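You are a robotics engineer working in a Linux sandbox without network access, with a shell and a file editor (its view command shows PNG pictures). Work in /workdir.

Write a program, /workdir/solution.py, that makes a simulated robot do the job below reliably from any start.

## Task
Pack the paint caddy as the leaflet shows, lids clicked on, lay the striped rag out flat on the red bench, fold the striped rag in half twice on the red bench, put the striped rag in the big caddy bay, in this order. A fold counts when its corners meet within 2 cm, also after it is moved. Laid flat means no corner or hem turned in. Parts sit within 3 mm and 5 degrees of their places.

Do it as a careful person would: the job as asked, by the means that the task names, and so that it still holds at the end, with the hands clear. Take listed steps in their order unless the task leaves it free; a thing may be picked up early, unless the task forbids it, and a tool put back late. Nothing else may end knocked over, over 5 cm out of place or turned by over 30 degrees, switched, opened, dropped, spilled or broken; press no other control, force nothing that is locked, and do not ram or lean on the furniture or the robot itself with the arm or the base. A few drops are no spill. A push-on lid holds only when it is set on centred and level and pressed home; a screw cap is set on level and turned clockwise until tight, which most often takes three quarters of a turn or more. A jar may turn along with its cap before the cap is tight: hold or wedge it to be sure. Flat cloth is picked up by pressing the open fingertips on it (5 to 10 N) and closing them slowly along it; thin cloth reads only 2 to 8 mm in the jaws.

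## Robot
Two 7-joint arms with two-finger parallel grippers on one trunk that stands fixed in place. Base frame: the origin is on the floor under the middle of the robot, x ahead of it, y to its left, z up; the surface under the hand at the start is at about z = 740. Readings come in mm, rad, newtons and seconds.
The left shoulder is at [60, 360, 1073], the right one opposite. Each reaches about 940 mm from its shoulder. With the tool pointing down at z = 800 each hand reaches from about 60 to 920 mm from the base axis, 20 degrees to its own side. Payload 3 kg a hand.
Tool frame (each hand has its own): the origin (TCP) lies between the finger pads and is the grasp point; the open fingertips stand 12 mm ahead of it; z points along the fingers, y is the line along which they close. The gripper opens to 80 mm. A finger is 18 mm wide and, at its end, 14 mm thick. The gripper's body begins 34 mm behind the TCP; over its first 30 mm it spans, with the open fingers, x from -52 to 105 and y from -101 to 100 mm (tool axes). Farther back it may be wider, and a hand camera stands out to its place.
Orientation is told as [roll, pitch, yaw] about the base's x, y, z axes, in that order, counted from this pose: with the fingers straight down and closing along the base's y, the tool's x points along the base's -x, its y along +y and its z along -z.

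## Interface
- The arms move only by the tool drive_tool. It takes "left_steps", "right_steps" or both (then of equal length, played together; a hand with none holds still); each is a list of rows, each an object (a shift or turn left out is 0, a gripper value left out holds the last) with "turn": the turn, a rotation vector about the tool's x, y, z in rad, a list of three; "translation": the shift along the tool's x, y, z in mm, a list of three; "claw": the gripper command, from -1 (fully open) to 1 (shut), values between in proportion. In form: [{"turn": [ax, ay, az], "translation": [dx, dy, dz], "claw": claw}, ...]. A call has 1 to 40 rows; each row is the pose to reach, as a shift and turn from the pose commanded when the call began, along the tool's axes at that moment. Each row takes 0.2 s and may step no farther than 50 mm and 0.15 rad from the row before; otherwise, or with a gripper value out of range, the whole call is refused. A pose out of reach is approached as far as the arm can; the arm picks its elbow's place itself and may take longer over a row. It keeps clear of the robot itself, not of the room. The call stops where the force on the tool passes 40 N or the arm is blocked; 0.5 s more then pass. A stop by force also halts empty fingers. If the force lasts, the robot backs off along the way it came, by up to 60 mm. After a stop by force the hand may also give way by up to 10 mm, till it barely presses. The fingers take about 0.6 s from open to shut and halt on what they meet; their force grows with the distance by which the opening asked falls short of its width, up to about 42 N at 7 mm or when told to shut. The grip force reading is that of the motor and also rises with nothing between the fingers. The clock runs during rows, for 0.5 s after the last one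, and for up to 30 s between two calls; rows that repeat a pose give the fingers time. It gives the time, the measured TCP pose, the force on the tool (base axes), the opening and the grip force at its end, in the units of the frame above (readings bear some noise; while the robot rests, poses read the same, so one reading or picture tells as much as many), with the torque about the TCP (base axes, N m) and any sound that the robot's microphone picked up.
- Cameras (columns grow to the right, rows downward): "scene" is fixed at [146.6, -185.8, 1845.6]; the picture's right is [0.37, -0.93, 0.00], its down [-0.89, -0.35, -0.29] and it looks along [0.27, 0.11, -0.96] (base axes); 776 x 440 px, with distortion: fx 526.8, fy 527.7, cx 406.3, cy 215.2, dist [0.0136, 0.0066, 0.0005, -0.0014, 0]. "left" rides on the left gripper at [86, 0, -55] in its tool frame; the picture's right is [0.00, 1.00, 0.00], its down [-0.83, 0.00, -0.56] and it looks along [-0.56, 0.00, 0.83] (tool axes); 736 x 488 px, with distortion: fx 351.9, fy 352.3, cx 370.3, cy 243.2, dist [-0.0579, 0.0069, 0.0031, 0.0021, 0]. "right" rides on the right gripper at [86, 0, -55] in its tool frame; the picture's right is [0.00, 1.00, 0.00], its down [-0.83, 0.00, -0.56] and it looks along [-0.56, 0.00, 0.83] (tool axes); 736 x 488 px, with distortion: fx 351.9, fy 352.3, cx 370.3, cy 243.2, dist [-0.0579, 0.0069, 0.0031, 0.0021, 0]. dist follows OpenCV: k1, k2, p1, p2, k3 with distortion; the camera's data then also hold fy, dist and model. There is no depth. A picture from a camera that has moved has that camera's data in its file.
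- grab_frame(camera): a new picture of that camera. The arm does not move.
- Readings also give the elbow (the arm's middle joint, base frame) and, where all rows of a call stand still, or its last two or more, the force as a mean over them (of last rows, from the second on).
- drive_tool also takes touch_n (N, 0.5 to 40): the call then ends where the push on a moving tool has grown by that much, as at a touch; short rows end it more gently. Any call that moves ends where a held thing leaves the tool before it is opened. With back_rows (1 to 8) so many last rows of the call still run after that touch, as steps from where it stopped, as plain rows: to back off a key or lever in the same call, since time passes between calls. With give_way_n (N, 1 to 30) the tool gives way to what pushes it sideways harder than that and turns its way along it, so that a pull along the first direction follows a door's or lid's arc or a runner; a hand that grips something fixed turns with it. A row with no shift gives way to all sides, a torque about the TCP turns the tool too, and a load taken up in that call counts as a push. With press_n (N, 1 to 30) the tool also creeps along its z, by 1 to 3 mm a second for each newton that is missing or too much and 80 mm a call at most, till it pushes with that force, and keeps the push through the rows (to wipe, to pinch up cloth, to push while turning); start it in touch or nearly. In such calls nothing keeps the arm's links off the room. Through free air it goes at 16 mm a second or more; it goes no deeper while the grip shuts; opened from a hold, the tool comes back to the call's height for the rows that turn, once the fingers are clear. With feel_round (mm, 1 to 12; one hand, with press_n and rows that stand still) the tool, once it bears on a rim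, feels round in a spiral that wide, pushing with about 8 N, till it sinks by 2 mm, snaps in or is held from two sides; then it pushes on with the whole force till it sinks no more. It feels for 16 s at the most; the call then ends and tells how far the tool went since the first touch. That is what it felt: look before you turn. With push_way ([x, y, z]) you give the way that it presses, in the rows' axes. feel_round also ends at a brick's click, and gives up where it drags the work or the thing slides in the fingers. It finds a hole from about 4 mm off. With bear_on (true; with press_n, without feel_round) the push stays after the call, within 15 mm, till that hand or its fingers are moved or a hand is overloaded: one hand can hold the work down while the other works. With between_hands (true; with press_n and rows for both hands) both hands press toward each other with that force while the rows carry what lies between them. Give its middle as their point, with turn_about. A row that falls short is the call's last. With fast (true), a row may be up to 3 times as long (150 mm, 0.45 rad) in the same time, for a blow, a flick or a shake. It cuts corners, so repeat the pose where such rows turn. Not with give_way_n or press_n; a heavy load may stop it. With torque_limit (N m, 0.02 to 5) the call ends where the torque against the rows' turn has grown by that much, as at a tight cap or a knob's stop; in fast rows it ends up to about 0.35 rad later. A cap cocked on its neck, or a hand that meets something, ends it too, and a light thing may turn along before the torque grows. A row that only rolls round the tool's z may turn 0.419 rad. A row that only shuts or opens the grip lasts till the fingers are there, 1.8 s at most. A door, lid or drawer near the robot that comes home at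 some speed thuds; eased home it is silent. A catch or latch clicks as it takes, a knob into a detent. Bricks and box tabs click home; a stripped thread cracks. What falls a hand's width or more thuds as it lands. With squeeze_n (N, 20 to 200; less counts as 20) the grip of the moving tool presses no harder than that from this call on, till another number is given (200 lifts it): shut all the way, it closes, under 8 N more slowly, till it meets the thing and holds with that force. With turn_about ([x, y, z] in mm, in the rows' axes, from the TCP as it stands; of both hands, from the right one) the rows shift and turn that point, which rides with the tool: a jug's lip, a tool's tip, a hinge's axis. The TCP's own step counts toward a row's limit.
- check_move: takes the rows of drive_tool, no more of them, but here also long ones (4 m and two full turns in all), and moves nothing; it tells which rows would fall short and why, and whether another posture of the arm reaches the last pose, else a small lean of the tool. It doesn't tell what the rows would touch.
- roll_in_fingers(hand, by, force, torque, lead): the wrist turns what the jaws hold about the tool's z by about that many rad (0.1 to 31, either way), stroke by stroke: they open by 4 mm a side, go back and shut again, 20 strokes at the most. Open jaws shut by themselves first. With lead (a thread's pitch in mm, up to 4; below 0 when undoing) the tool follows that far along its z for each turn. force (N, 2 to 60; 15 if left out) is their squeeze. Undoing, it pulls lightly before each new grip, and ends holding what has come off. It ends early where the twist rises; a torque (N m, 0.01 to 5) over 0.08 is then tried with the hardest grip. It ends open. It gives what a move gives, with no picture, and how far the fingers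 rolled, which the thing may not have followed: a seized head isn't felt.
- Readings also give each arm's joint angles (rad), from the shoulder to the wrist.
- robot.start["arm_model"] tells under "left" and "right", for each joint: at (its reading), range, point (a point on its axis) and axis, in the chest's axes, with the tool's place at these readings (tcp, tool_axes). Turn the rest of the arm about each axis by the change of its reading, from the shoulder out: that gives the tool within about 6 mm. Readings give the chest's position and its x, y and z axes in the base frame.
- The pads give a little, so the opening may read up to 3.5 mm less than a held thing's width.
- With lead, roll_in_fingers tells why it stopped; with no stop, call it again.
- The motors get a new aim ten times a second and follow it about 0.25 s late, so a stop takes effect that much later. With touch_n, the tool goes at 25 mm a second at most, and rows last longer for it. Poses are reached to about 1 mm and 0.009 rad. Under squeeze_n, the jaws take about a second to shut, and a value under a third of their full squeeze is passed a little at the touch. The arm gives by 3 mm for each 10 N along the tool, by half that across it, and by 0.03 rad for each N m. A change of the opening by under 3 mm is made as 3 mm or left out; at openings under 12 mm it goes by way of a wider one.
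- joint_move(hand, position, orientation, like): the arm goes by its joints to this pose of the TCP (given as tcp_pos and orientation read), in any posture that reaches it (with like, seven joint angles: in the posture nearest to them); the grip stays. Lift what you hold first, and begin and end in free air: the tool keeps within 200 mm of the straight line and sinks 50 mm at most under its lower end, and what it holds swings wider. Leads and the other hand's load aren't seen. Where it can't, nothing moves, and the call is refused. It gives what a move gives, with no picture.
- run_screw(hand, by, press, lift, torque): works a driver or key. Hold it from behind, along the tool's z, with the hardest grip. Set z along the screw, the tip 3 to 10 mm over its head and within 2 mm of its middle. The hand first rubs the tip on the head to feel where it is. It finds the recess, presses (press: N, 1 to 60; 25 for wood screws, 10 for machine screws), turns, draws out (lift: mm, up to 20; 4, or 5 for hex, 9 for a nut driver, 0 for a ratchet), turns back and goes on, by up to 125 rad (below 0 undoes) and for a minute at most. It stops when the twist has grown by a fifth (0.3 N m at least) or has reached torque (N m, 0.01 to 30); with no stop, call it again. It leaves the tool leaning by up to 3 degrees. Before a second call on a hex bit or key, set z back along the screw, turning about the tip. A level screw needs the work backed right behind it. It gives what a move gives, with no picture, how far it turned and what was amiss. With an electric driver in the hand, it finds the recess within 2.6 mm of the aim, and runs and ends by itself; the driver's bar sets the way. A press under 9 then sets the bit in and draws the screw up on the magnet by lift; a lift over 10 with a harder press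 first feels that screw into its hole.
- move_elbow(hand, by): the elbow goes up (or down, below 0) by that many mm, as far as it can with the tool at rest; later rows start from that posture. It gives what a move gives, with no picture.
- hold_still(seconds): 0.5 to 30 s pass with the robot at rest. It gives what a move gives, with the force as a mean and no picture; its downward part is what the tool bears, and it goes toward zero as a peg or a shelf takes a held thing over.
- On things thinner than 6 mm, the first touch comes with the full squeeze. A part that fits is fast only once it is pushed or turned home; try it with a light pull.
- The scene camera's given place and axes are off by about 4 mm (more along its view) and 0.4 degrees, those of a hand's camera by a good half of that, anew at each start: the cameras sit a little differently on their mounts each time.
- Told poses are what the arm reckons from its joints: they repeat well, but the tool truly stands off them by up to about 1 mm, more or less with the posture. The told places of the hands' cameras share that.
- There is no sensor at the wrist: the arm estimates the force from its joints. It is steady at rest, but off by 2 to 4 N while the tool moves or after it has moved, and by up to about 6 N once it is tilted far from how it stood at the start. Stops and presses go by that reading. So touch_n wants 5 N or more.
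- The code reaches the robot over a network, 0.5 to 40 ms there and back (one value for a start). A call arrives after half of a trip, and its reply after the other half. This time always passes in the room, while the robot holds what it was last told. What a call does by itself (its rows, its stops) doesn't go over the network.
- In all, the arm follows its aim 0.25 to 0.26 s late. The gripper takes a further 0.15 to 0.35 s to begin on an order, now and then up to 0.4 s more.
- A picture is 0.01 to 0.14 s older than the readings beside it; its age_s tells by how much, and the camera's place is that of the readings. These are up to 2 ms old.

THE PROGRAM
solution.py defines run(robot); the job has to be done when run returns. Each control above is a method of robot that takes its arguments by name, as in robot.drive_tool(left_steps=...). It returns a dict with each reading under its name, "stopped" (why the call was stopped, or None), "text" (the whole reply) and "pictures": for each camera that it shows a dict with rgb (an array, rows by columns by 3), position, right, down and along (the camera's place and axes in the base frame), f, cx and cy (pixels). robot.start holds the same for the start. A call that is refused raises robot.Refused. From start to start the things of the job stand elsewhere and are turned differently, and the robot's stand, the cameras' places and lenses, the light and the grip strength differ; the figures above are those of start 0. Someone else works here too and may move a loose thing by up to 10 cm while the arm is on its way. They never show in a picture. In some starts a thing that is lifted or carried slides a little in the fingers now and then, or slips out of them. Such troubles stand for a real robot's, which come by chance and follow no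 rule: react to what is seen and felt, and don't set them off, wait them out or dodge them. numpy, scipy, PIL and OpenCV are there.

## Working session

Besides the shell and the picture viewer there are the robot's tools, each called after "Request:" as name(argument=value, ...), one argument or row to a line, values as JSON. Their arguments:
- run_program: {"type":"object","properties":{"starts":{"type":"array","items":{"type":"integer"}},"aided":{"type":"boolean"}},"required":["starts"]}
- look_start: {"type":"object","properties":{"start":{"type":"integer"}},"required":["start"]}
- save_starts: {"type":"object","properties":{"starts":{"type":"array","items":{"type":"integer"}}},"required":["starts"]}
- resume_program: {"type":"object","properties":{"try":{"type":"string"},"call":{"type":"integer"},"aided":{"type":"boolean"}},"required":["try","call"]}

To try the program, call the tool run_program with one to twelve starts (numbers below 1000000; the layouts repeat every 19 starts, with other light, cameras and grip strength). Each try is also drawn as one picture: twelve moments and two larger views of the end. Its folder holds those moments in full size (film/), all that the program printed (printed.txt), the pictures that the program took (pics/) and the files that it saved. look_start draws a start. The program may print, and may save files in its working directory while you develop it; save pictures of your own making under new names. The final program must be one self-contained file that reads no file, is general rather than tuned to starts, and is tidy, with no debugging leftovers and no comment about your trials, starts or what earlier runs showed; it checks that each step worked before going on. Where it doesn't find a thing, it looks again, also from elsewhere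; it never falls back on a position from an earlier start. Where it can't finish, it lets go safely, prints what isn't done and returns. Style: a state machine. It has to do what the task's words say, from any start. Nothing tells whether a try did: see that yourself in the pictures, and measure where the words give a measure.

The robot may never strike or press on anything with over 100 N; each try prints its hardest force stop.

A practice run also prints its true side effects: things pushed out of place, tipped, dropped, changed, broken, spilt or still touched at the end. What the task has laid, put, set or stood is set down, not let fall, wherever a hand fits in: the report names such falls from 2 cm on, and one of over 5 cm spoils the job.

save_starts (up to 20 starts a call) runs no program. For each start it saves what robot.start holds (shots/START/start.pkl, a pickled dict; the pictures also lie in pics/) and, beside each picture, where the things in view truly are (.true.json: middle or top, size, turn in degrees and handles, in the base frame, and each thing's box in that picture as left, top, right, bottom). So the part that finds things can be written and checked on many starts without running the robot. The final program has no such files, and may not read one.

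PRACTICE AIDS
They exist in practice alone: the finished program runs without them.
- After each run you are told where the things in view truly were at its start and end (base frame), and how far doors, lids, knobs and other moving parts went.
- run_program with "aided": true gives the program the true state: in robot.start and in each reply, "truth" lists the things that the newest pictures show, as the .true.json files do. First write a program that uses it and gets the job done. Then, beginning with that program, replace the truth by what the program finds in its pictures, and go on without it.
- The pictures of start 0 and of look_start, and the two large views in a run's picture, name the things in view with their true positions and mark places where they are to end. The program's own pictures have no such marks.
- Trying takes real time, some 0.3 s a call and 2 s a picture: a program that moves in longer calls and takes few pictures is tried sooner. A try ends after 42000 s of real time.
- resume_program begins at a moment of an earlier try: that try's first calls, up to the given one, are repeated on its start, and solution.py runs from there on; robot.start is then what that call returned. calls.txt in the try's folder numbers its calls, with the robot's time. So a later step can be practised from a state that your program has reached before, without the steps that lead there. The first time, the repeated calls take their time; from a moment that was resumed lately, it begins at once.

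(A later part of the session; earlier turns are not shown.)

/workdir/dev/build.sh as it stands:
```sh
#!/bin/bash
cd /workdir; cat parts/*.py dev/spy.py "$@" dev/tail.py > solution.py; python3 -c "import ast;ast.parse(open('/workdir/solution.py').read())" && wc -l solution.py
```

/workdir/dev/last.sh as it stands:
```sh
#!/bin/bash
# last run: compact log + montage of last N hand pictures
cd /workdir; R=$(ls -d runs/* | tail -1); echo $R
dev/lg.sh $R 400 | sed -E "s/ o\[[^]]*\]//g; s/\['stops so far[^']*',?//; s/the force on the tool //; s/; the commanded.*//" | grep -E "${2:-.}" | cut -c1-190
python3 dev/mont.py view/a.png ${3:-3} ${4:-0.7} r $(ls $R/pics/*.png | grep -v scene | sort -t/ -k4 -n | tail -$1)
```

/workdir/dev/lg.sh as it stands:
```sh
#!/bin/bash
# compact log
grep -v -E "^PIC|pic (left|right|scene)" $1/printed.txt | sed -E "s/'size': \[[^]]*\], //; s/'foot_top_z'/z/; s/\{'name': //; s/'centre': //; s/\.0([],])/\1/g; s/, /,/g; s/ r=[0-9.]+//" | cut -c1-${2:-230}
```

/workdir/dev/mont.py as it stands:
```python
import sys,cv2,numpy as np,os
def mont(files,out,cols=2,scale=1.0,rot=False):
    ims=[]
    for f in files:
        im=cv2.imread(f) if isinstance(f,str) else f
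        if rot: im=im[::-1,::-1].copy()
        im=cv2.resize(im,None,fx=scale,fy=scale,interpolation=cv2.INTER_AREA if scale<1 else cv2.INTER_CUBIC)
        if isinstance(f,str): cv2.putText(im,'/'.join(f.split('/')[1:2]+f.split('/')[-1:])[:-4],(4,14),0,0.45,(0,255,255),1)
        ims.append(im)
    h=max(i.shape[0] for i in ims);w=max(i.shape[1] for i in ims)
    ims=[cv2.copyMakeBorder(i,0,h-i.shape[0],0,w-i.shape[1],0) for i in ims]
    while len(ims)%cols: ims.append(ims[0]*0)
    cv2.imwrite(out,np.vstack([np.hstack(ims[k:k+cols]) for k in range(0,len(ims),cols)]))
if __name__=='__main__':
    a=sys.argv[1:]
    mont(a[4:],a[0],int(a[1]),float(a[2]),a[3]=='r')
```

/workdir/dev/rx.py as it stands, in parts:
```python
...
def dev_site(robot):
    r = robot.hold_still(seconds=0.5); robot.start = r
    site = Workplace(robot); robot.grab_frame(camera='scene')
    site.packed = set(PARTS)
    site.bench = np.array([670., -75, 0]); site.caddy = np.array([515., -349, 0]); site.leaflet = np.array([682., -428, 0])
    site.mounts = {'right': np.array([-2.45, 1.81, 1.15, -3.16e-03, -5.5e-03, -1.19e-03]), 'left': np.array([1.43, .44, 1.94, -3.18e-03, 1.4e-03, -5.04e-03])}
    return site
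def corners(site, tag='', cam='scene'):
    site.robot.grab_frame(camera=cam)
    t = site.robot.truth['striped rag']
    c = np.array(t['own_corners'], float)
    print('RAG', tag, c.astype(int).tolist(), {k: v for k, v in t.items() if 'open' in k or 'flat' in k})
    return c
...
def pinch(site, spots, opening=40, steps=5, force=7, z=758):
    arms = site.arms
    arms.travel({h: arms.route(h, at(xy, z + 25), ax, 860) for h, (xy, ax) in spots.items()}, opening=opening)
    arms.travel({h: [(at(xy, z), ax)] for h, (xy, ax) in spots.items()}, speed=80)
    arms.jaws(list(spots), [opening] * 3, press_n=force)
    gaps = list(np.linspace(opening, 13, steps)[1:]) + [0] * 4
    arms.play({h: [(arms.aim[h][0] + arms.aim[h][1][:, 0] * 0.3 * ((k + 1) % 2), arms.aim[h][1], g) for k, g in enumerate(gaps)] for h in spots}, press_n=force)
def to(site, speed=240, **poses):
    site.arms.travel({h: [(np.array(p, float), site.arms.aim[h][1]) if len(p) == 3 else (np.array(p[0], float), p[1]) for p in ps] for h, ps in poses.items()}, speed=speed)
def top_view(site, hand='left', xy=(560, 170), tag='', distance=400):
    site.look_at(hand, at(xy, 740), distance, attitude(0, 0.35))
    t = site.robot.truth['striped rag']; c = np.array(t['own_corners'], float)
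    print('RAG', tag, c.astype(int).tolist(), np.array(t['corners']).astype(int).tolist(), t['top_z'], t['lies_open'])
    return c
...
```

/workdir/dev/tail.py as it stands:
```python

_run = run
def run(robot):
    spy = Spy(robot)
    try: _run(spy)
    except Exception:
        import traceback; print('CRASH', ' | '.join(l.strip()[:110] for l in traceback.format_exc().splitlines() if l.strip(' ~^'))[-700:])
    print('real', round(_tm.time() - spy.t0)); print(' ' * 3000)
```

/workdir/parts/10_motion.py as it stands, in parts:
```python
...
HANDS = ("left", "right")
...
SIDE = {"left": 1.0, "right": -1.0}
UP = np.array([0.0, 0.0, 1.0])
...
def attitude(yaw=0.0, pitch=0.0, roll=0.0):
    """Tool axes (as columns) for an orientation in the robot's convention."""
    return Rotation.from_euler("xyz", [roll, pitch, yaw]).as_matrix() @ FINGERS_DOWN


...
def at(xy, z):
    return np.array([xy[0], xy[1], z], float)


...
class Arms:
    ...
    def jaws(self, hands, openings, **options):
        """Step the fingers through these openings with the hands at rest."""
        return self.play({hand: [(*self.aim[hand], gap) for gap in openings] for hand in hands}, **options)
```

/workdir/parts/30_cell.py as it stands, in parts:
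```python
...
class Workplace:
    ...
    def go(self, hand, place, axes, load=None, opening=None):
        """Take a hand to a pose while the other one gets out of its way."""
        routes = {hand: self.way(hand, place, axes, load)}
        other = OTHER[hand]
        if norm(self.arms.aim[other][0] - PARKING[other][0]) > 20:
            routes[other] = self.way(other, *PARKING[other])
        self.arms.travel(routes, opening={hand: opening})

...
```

View /workdir/view/a.png

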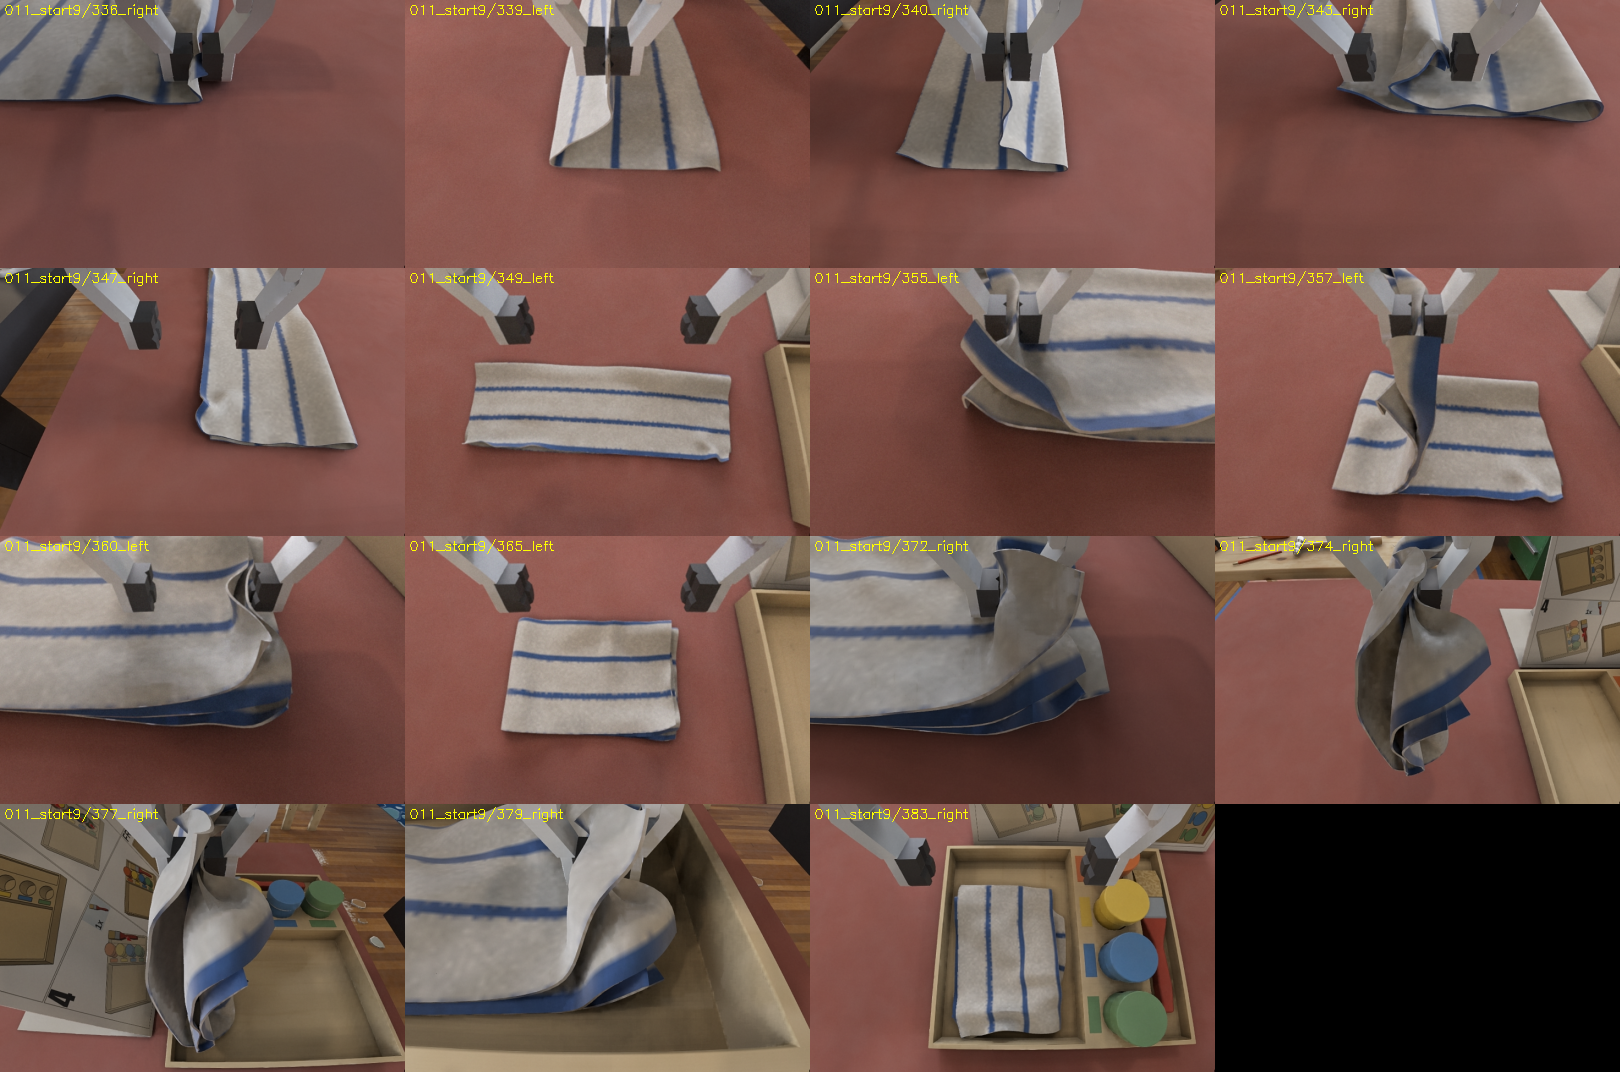

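```bash
cd /workdir
cat > dev/e4.py <<'EOF'
def run(robot):
    site = dev_site(robot); arms = site.arms
    c = corners(site, 'flat', 'left')
    mids = {'left': (c[3] + c[2])[:2] / 2, 'right': (c[0] + c[1])[:2] / 2}
    pinch(site, {h: (mids[h] + (0, -45 * SIDE[h]), attitude(-SIDE[h] * math.pi / 2)) for h in HANDS})
    c = corners(site, 'pinched', 'right')
    p = {h: arms.aim[h][0] for h in HANDS}
    to(site, speed=120, **{h: [p[h] + (0, 0, 165)] for h in HANDS})
    corners(site, 'hung', 'right')
    to(site, speed=120, **{h: [p[h] + (40, 0, 160), p[h] + (10, 0, 135), p[h] + (-95, 0, 35), p[h] + (-140, 0, 8)] for h in HANDS})
    corners(site, 'laid', 'right')
    arms.jaws(HANDS, [40])
    to(site, **{h: [arms.aim[h][0] + UP * 100] for h in HANDS})
    c = top_view(site, 'left', (560, 110), 'folded', 330)
    mid = c[:, :2].mean(0) - (55, 0)
    site.go('right', at(mid, 800), attitude(0))
    pinch(site, {'right': (mid, attitude(0))}, opening=46)
    c = corners(site, 'pinched', 'right')
    p = arms.aim['right'][0]
    to(site, speed=120, right=[p + (0, 0, 240)], left=[((680, 420, 930), attitude(-2.0, -0.7))])
    corners(site, 'hung', 'left')
    to(site, speed=120, right=[p + (0, 40, 235), p + (0, 5, 205), p + (0, -165, 40), p + (0, -205, 10)])
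    corners(site, 'laid', 'left')
    arms.jaws(['right'], [46])
    to(site, right=[arms.aim['right'][0] + UP * 100])
    c = top_view(site, 'right', (540, 0), 'twice', 260)
    q = np.array([p[0], p[1] - 205 + 25])
    pinch(site, {'right': (q, attitude(0))}, opening=50, z=764)
    corners(site, 'pinched', 'right')
    p = arms.aim['right'][0]
    to(site, speed=120, right=[p + (0, 50, 120), p + (0, 80, 270)])
    corners(site, 'hung', 'right')
    to(site, speed=150, right=[((630, -295, 1030), attitude(-math.pi / 2)), ((630, -295, 975), attitude(-math.pi / 2))])
    corners(site, 'dipped', 'right')
    to(site, speed=100, right=[(595, -295, 940), (465, -295, 810), (430, -295, 774)])
    corners(site, 'laid', 'right')
    arms.jaws(['right'], [50])
    to(site, right=[arms.aim['right'][0] + UP * 100])
    c = top_view(site, 'right', (520, -280), 'bay', 300)
EOF
dev/build.sh dev/rx.py dev/e4.py
```

```text
1660 solution.py
```

Request:
resume_program(
  try="008_start9",
  call=285,
  aided=true,
)

```text
start 9: the program ran to its end; ended at 451 s after 45 calls; force stops 0; side effects: none; picture: runs/012_start9/film.png
truly, at the start (base frame, mm): green sample pot middle [479.0, 191.0, 771.0], turned -9.0 degrees; blue sample pot middle [604.0, 316.0, 771.0], turned -62.0 degrees; yellow sample pot middle [380.0, 408.0, 771.0], turned -61.0 degrees; orange sample pot middle [456.0, 80.0, 771.0], turned 76.0 degrees; sash brush middle [486.0, -114.0, 748.0], turned -90.0 degrees; green pot lid middle [582.0, 219.0, 747.0], turned -164.0 degrees; blue pot lid middle [461.0, -21.0, 747.0], turned -41.0 degrees; yellow pot lid middle [524.0, 443.0, 747.0], turned -158.0 degrees; orange pot lid middle [459.0, 313.0, 747.0], turned 36.0 degrees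; striped rag middle [631.0, 46.0, 756.0], its own corners [[511.0, 56.0, 741.0], [593.0, 109.0, 742.0], [786.0, 87.0, 741.0], [678.0, -31.0, 777.0]], 23% lying open; red bench top [670.0, -75.0, 740.0], turned -90.0 degrees; big caddy bay top [515.0, -281.0, 746.0], turned -90.0 degrees; leaflet middle [778.0, -428.0, 873.0], turned -91.0 degrees; paint caddy middle [515.0, -350.0, 758.0], turned -90.0 degrees
truly, at the end (base frame, mm): green sample pot middle [412.0, -423.0, 777.0], turned -10.0 degrees; blue sample pot middle [480.0, -423.0, 777.0], turned -61.0 degrees; yellow sample pot middle [550.0, -425.0, 777.0], turned -59.0 degrees; orange sample pot middle [618.0, -425.0, 777.0], turned 77.0 degrees; sash brush middle [515.0, -487.0, 768.0], turned -90.0 degrees; green pot lid middle [412.0, -423.0, 806.0], turned 173.0 degrees; blue pot lid middle [480.0, -423.0, 806.0], turned -40.0 degrees; yellow pot lid middle [550.0, -425.0, 806.0], turned -158.0 degrees; orange pot lid middle [618.0, -425.0, 806.0], turned 36.0 degrees; striped rag middle [532.0, 13.0, 749.0], its own corners [[597.0, 84.0, 744.0], [504.0, 61.0, 741.0], [484.0, 170.0, 741.0], [612.0, 86.0, 743.0]], 28% lying open; red bench top [670.0, -75.0, 740.0], turned -90.0 degrees; big caddy bay top [515.0, -280.0, 746.0], turned -90.0 degrees; paint caddy middle [515.0, -349.0, 758.0], turned -90.0 degrees; leaflet middle [778.0, -428.0, 873.0], turned -91.0 degrees
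```

```bash
cd /workdir; dev/last.sh 12 "RAG|TAUT|L8|R8|CRASH|real" 4 0.55
```

```text
runs/012_start9
RAG flat [[757,-99,741],[472,-90,754],[477,335,741],[760,319,742]] {'lies_open': 0.97}
  #7 t=379.2 L8 [619.2,282.2,753.8] F[0,2.2,7.3] w2.7 R8 [615.3,-49.5,753.9] F[-2.9,-0.2,5.9] w2.0 {'press_n': 7} 
RAG pinched [[740,-100,741],[494,-91,753],[497,337,741],[745,321,742]] {'lies_open': 0.87}
RAG hung [[618,-97,772],[604,-92,774],[621,333,771],[621,325,771]] {'lies_open': 0.1}
RAG laid [[603,-102,741],[589,-86,741],[604,332,748],[613,323,743]] {'lies_open': 0.49}
RAG folded [[603,-102,741],[589,-86,741],[604,332,748],[613,323,743]] [[468,328,753],[462,-100,751],[603,-102,741],[604,332,748]] 753.0 0.51
  #21 t=405.9 R8 [548.4,116.6,754.3] F[-1.9,-1.3,7.1] w4.1 {'press_n': 7} 
RAG pinched [[609,-81,741],[590,-76,741],[605,322,747],[615,307,746]] {'lies_open': 0.47}
RAG hung [[604,110,778],[509,75,741],[549,184,745],[599,133,774]] {'lies_open': 0.1}
RAG laid [[594,107,744],[504,67,741],[504,181,744],[607,112,744]] {'lies_open': 0.26}
RAG twice [[594,107,744],[504,67,741],[504,182,745],[607,112,743]] [[484,176,753],[510,-86,751],[613,-103,749],[607,112,743]] 779.0 0.27
  #34 t=434.5 R8 [547.2,-62.4,755.9] F[-1.7,0.6,7.9] w1.7 {'press_n': 7} 
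RAG pinched [[597,84,744],[504,61,741],[484,170,741],[611,86,743]] {'lies_open': 0.28}
RAG hung [[597,84,744],[504,61,741],[484,170,741],[612,86,743]] {'lies_open': 0.28}
RAG dipped [[597,84,744],[504,61,741],[484,170,741],[612,86,743]] {'lies_open': 0.28}
RAG laid [[597,84,744],[504,61,741],[484,170,741],[612,86,743]] {'lies_open': 0.28}
RAG bay [[597,84,744],[504,61,741],[484,170,741],[612,86,743]] [[484,170,741],[510,-107,752],[611,-128,742],[612,86,743]] 775.0 0.28
real 488
```

View /workdir/view/a.png

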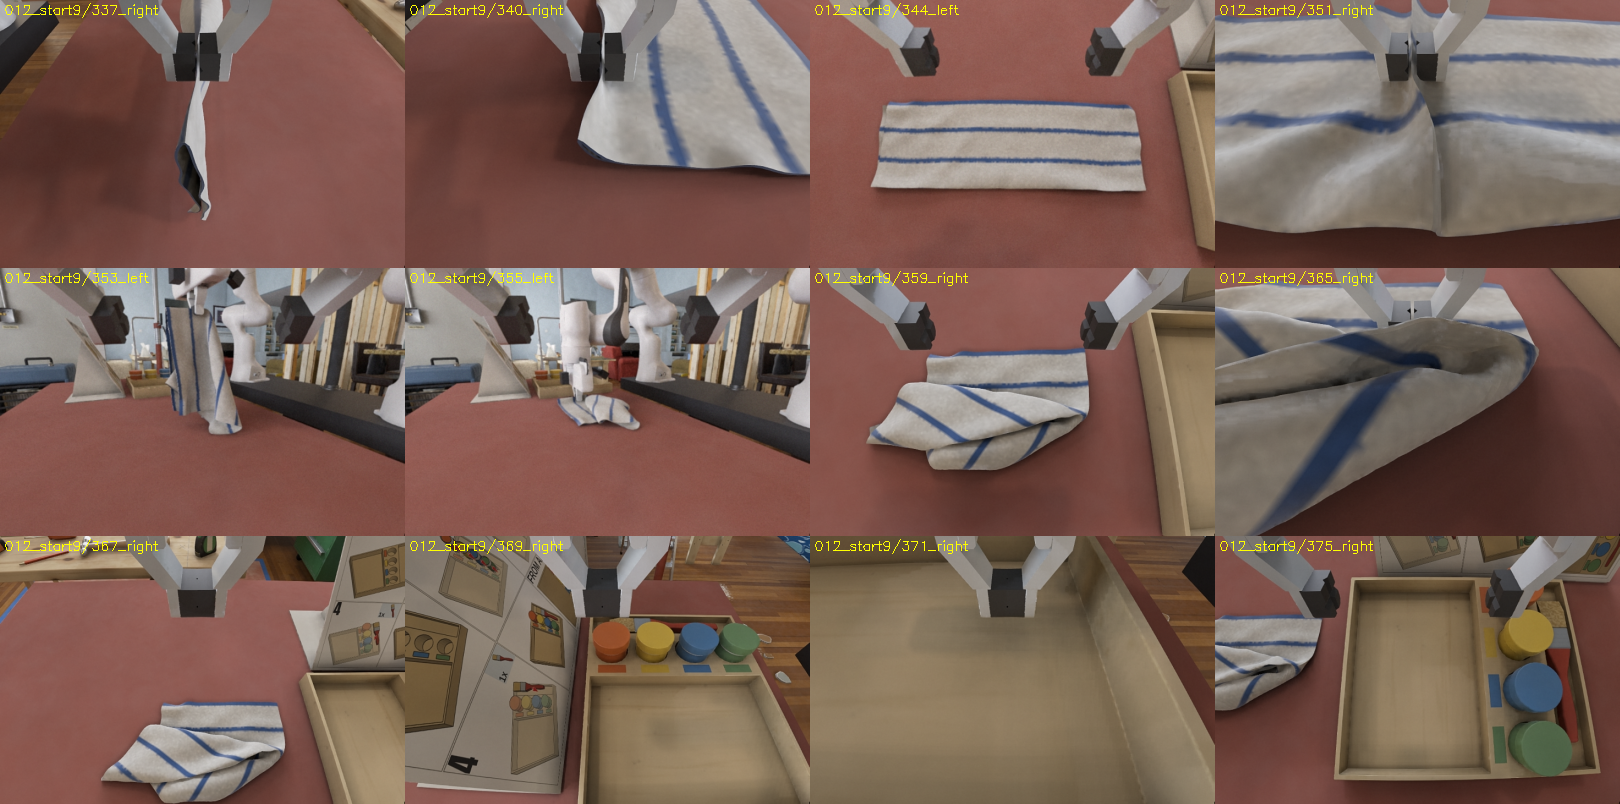

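```bash
cd /workdir; ls; ls parts dev runs; wc -l parts/* dev/*.py
```

```text
dev
parts
pics
runs
shots
solution.py
start0
view
dev:
base0.py
build.sh
cam.py
colstat.py
e1.py
e2.py
e3.py
e4.py
evalsight.py
last.sh
lg.sh
lib.py
mont.py
rl.py
rx.py
spy.py
summ.py
t2.py
t_confirm.py
t_survey.py
tail.py

parts:
10_motion.py
20_sight.py
30_cell.py
40_pack.py
90_main.py

runs:
002_start0
003_start0
003_start19
004_start19
004_start21
004_start28
004_start31
004_start34
004_start35
005_start1
005_start12
005_start2
005_start3
005_start4
005_start5
005_start6
005_start9
006_start9
007_start9
008_start9
009_start9
010_start9
011_start9
012_start9
   210 parts/10_motion.py
   526 parts/20_sight.py
   222 parts/30_cell.py
   562 parts/40_pack.py
    19 parts/90_main.py
    40 dev/base0.py
    30 dev/cam.py
    34 dev/colstat.py
    22 dev/e1.py
   107 dev/e2.py
     4 dev/e3.py
    39 dev/e4.py
    48 dev/evalsight.py
    16 dev/lib.py
    16 dev/mont.py
    35 dev/rl.py
    45 dev/rx.py
    29 dev/spy.py
    10 dev/summ.py
    19 dev/t2.py
    17 dev/t_confirm.py
    18 dev/t_survey.py
     8 dev/tail.py
  2076 total
```

```bash
cd /workdir; cat parts/10_motion.py
```

```text
import enum
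import math

import cv2
import numpy as np
from scipy import ndimage
from scipy.optimize import least_squares
from scipy.spatial.transform import Rotation

HANDS = ("left", "right")
OTHER = {"left": "right", "right": "left"}
SIDE = {"left": 1.0, "right": -1.0}
UP = np.array([0.0, 0.0, 1.0])
FINGERS_DOWN = np.diag([-1.0, 1.0, -1.0])
TIP = 12.0
JAW = 80.0
SHOULDER = {hand: np.array([60.0, 360.0 * SIDE[hand], 1073.0]) for hand in HANDS}
WRIST_NEAR, WRIST_FAR = 235.0, 700.0


class Setback(Exception):
    """A step did not work as it should."""


def attitude(yaw=0.0, pitch=0.0, roll=0.0):
    """Tool axes (as columns) for an orientation in the robot's convention."""
    return Rotation.from_euler("xyz", [roll, pitch, yaw]).as_matrix() @ FINGERS_DOWN


def turned(vector):
    return Rotation.from_rotvec(vector).as_matrix()


def turn_between(a, b):
    """Rotation vector, in the axes of a, that takes the axes a to the axes b."""
    return Rotation.from_matrix(a.T @ b).as_rotvec()


def wrap(angle, period=2 * math.pi):
    return (angle + period / 2) % period - period / 2


def heading(angle):
    return np.array([math.cos(angle), math.sin(angle)])


def bearing(vector):
    return math.atan2(vector[1], vector[0])


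def norm(vector):
    return float(np.linalg.norm(vector))


def unit(vector):
    return np.asarray(vector, float) / max(norm(vector), 1e-9)


def at(xy, z):
    return np.array([xy[0], xy[1], z], float)


def stretch(hand, place, axes=FINGERS_DOWN):
    """Distance from the shoulder to the wrist with the tool at this pose."""
    arm = np.asarray(place, float) - 207 * axes[:, 2] - SHOULDER[hand]
    along = arm @ axes[:, 2]
    return np.hypot(along, np.sqrt(np.maximum((arm * arm).sum(axis=-1) - along ** 2, 0)) - 88)


def angles(hand, place, axes):
    """Yaw, pitch and roll of a pose, the yaw wound as the wrist can take it, and the wrist's twist."""
    roll, pitch, yaw = Rotation.from_matrix(axes @ FINGERS_DOWN).as_euler("xyz")
    outward = bearing(place - 207 * axes[:, 2] - SHOULDER[hand])
    twist = wrap(SIDE[hand] * (yaw - outward) + 0.785)
    return np.array([outward + SIDE[hand] * (twist - 0.785), pitch, roll]), twist


def in_reach(hand, place, axes, spare=0.0):
    return (WRIST_NEAR <= stretch(hand, place, axes) <= WRIST_FAR - spare
            and abs(angles(hand, place, axes)[1]) < 2.7)


def clearance(place, axes, opening, points):
    """How far the hand at this pose stays from points that stand on the bench."""
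    x, y, z = ((points - place) @ axes).T
    y, half = abs(y), opening / 2
    parts = [(-10, 10, half, half + 16, TIP), (-11, 11, half, half + 28, -15),
             (-52, 40, -1e3, 101, -34), (40, 108, -1e3, 30, -34), (-85, 85, -1e3, 85, -100)]
    return min(np.max([x0 - x, x - x1, y0 - y, y - y1, 2 * (z - front)], axis=0).min()
               for x0, x1, y0, y1, front in parts)


def lowest_of_hand(place, axes, opening):
    corners = [(x, y * side, z) for side in (-1, 1) for x, y, z in (
        (-9, opening / 2 + 14, TIP), (9, opening / 2 + 14, TIP), (-52, 101, -34), (40, 101, -34), (105, 30, -34))]
    return float((place + np.array(corners) @ axes.T)[:, 2].min())


class Arms:
    """Moves the hands through poses given in the base frame."""

    def __init__(self, robot):
        self.robot = robot
        self.reading = robot.start
        self.aim = {hand: self.pose(hand) for hand in HANDS}
        self.heard = ""

    def pose(self, hand):
        roll, pitch, yaw = self.reading[hand + "_orientation"]
        return np.array(self.reading[hand + "_tcp_pos"], float), attitude(yaw, pitch, roll)

    def place(self, hand):
        return self.pose(hand)[0]

    def width(self, hand):
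        return float(self.reading[hand + "_gripper_width"])

    def force(self, hand):
        return np.array(self.reading[hand + "_contact_force"], float)

    def _steps(self, hand, poses):
        origin, axes = self.aim[hand]
        steps = []
        for place, facing, opening in poses:
            step = {"translation": (axes.T @ (place - origin)).tolist(), "turn": turn_between(axes, facing).tolist()}
            if opening is not None:
                step["claw"] = float(np.clip(1 - 2 * opening / JAW, -1, 1))
            steps.append(step)
        return steps

    def allows(self, hand, route):
        steps = self._steps(hand, [(place, axes, None) for place, axes in route])
        return "short" not in self.robot.check_move(**{hand + "_steps": steps})["text"]

    def play(self, rows, **options):
        """Play rows of (place, axes, opening or None) for each hand; true if a wanted touch ended them."""
        for first in range(0, len(next(iter(rows.values()))), 40):
            part = {hand: poses[first:first + 40] for hand, poses in rows.items()}
            steps = {hand + "_steps": self._steps(hand, poses) for hand, poses in part.items()}
            self.reading = self.robot.drive_tool(**steps, **options)
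            stopped, text = self.reading["stopped"], self.reading["text"]
            self.heard += "".join(line for line in text.splitlines() if line.startswith("heard"))
            missed = 0.0
            for hand, poses in part.items():
                (place, facing, _), (here, axes) = poses[-1], self.pose(hand)
                off = max(norm(here - place), 125 * norm(turn_between(axes, facing)))
                self.aim[hand] = (here, axes) if stopped or off > 5 or "press_n" in options else (place, facing)
                missed = max(missed, off)
            if stopped and "touch_n" in options and "the force on the tool" in stopped:
                return True
            if stopped:
                raise Setback(f"the move was stopped ({stopped})")
            if "out of reach" in text and missed > 6:
                raise Setback("a hand fell short of its aim")
        return False

    def unwind(self, hand, place, axes):
        """Go to a pose in free air by the joints, ending with the elbow up."""
        (yaw, pitch, roll), twist = angles(hand, place, axes)
        like = [-SIDE[hand] * bearing(place - SHOULDER[hand]), -0.1, 0.0, 2.2, 0.0, 1.0 + pitch, twist - 0.785]
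        self.reading = self.robot.joint_move(hand=hand, position=place.tolist(), like=[float(q) for q in like],
                                             orientation=[float(roll), float(pitch), float(wrap(yaw))])
        self.aim[hand] = self.pose(hand)

    def route(self, hand, place, axes, height):
        """Poses that lead up to a height, across, round the shoulder if need be, and down to a pose."""
        start, facing = self.aim[hand]
        first, last = at(start, max(start[2], height)), at(place, max(place[2], height))
        before, after = angles(hand, first, facing)[0], angles(hand, last, axes)[0]
        route = [(first, facing)]
        for share in np.arange(1, 6) / 6:
            via, turn = first + share * (last - first), attitude(*(before + share * (after - before)))
            while stretch(hand, via, turn) < WRIST_NEAR + 10:
                via = via + 5 * unit(at(via - SHOULDER[hand], 0))
            route.append((via, turn))
        return route + [(last, axes), (np.asarray(place, float), axes)]

    def travel(self, routes, speed=240.0, spin=0.7, opening=None, **options):
        """Take hands along routes of (place, axes) together, easing in and out."""
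        legs = {}
        for hand, route in routes.items():
            poses = [self.aim[hand]] + [(np.asarray(p, float), a) for p, a in route]
            times = [max(norm(b[0] - a[0]) / speed, norm(turn_between(a[1], b[1])) / spin, 1e-6)
                     for a, b in zip(poses, poses[1:])]
            legs[hand] = poses, np.concatenate([[0.0], np.cumsum(times)])
        needed = max(times[-1] for _, times in legs.values()) / 0.2
        count = 1
        while True:
            index = np.arange(count)
            pace = np.minimum(1.0, (np.minimum(index, index[::-1]) + 1) * 0.4)
            if pace.sum() >= needed:
                break
            count += 1
        rows = {}
        for hand, (poses, times) in legs.items():
            rows[hand] = []
            gap = opening.get(hand) if isinstance(opening, dict) else opening
            for t in np.cumsum(pace) / pace.sum() * times[-1]:
                k = int(np.clip(np.searchsorted(times, t) - 1, 0, len(poses) - 2))
                share = (t - times[k]) / (times[k + 1] - times[k])
                (p, a), (q, b) = poses[k], poses[k + 1]
                rows[hand].append((p + share * (q - p), a @ turned(share * turn_between(a, b)), gap))
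        return self.play(rows, **options)

    def move(self, hand, place, axes=None, **options):
        return self.travel({hand: [(place, self.aim[hand][1] if axes is None else axes)]}, **options)

    def jaws(self, hands, openings, **options):
        """Step the fingers through these openings with the hands at rest."""
        return self.play({hand: [(*self.aim[hand], gap) for gap in openings] for hand in hands}, **options)
```

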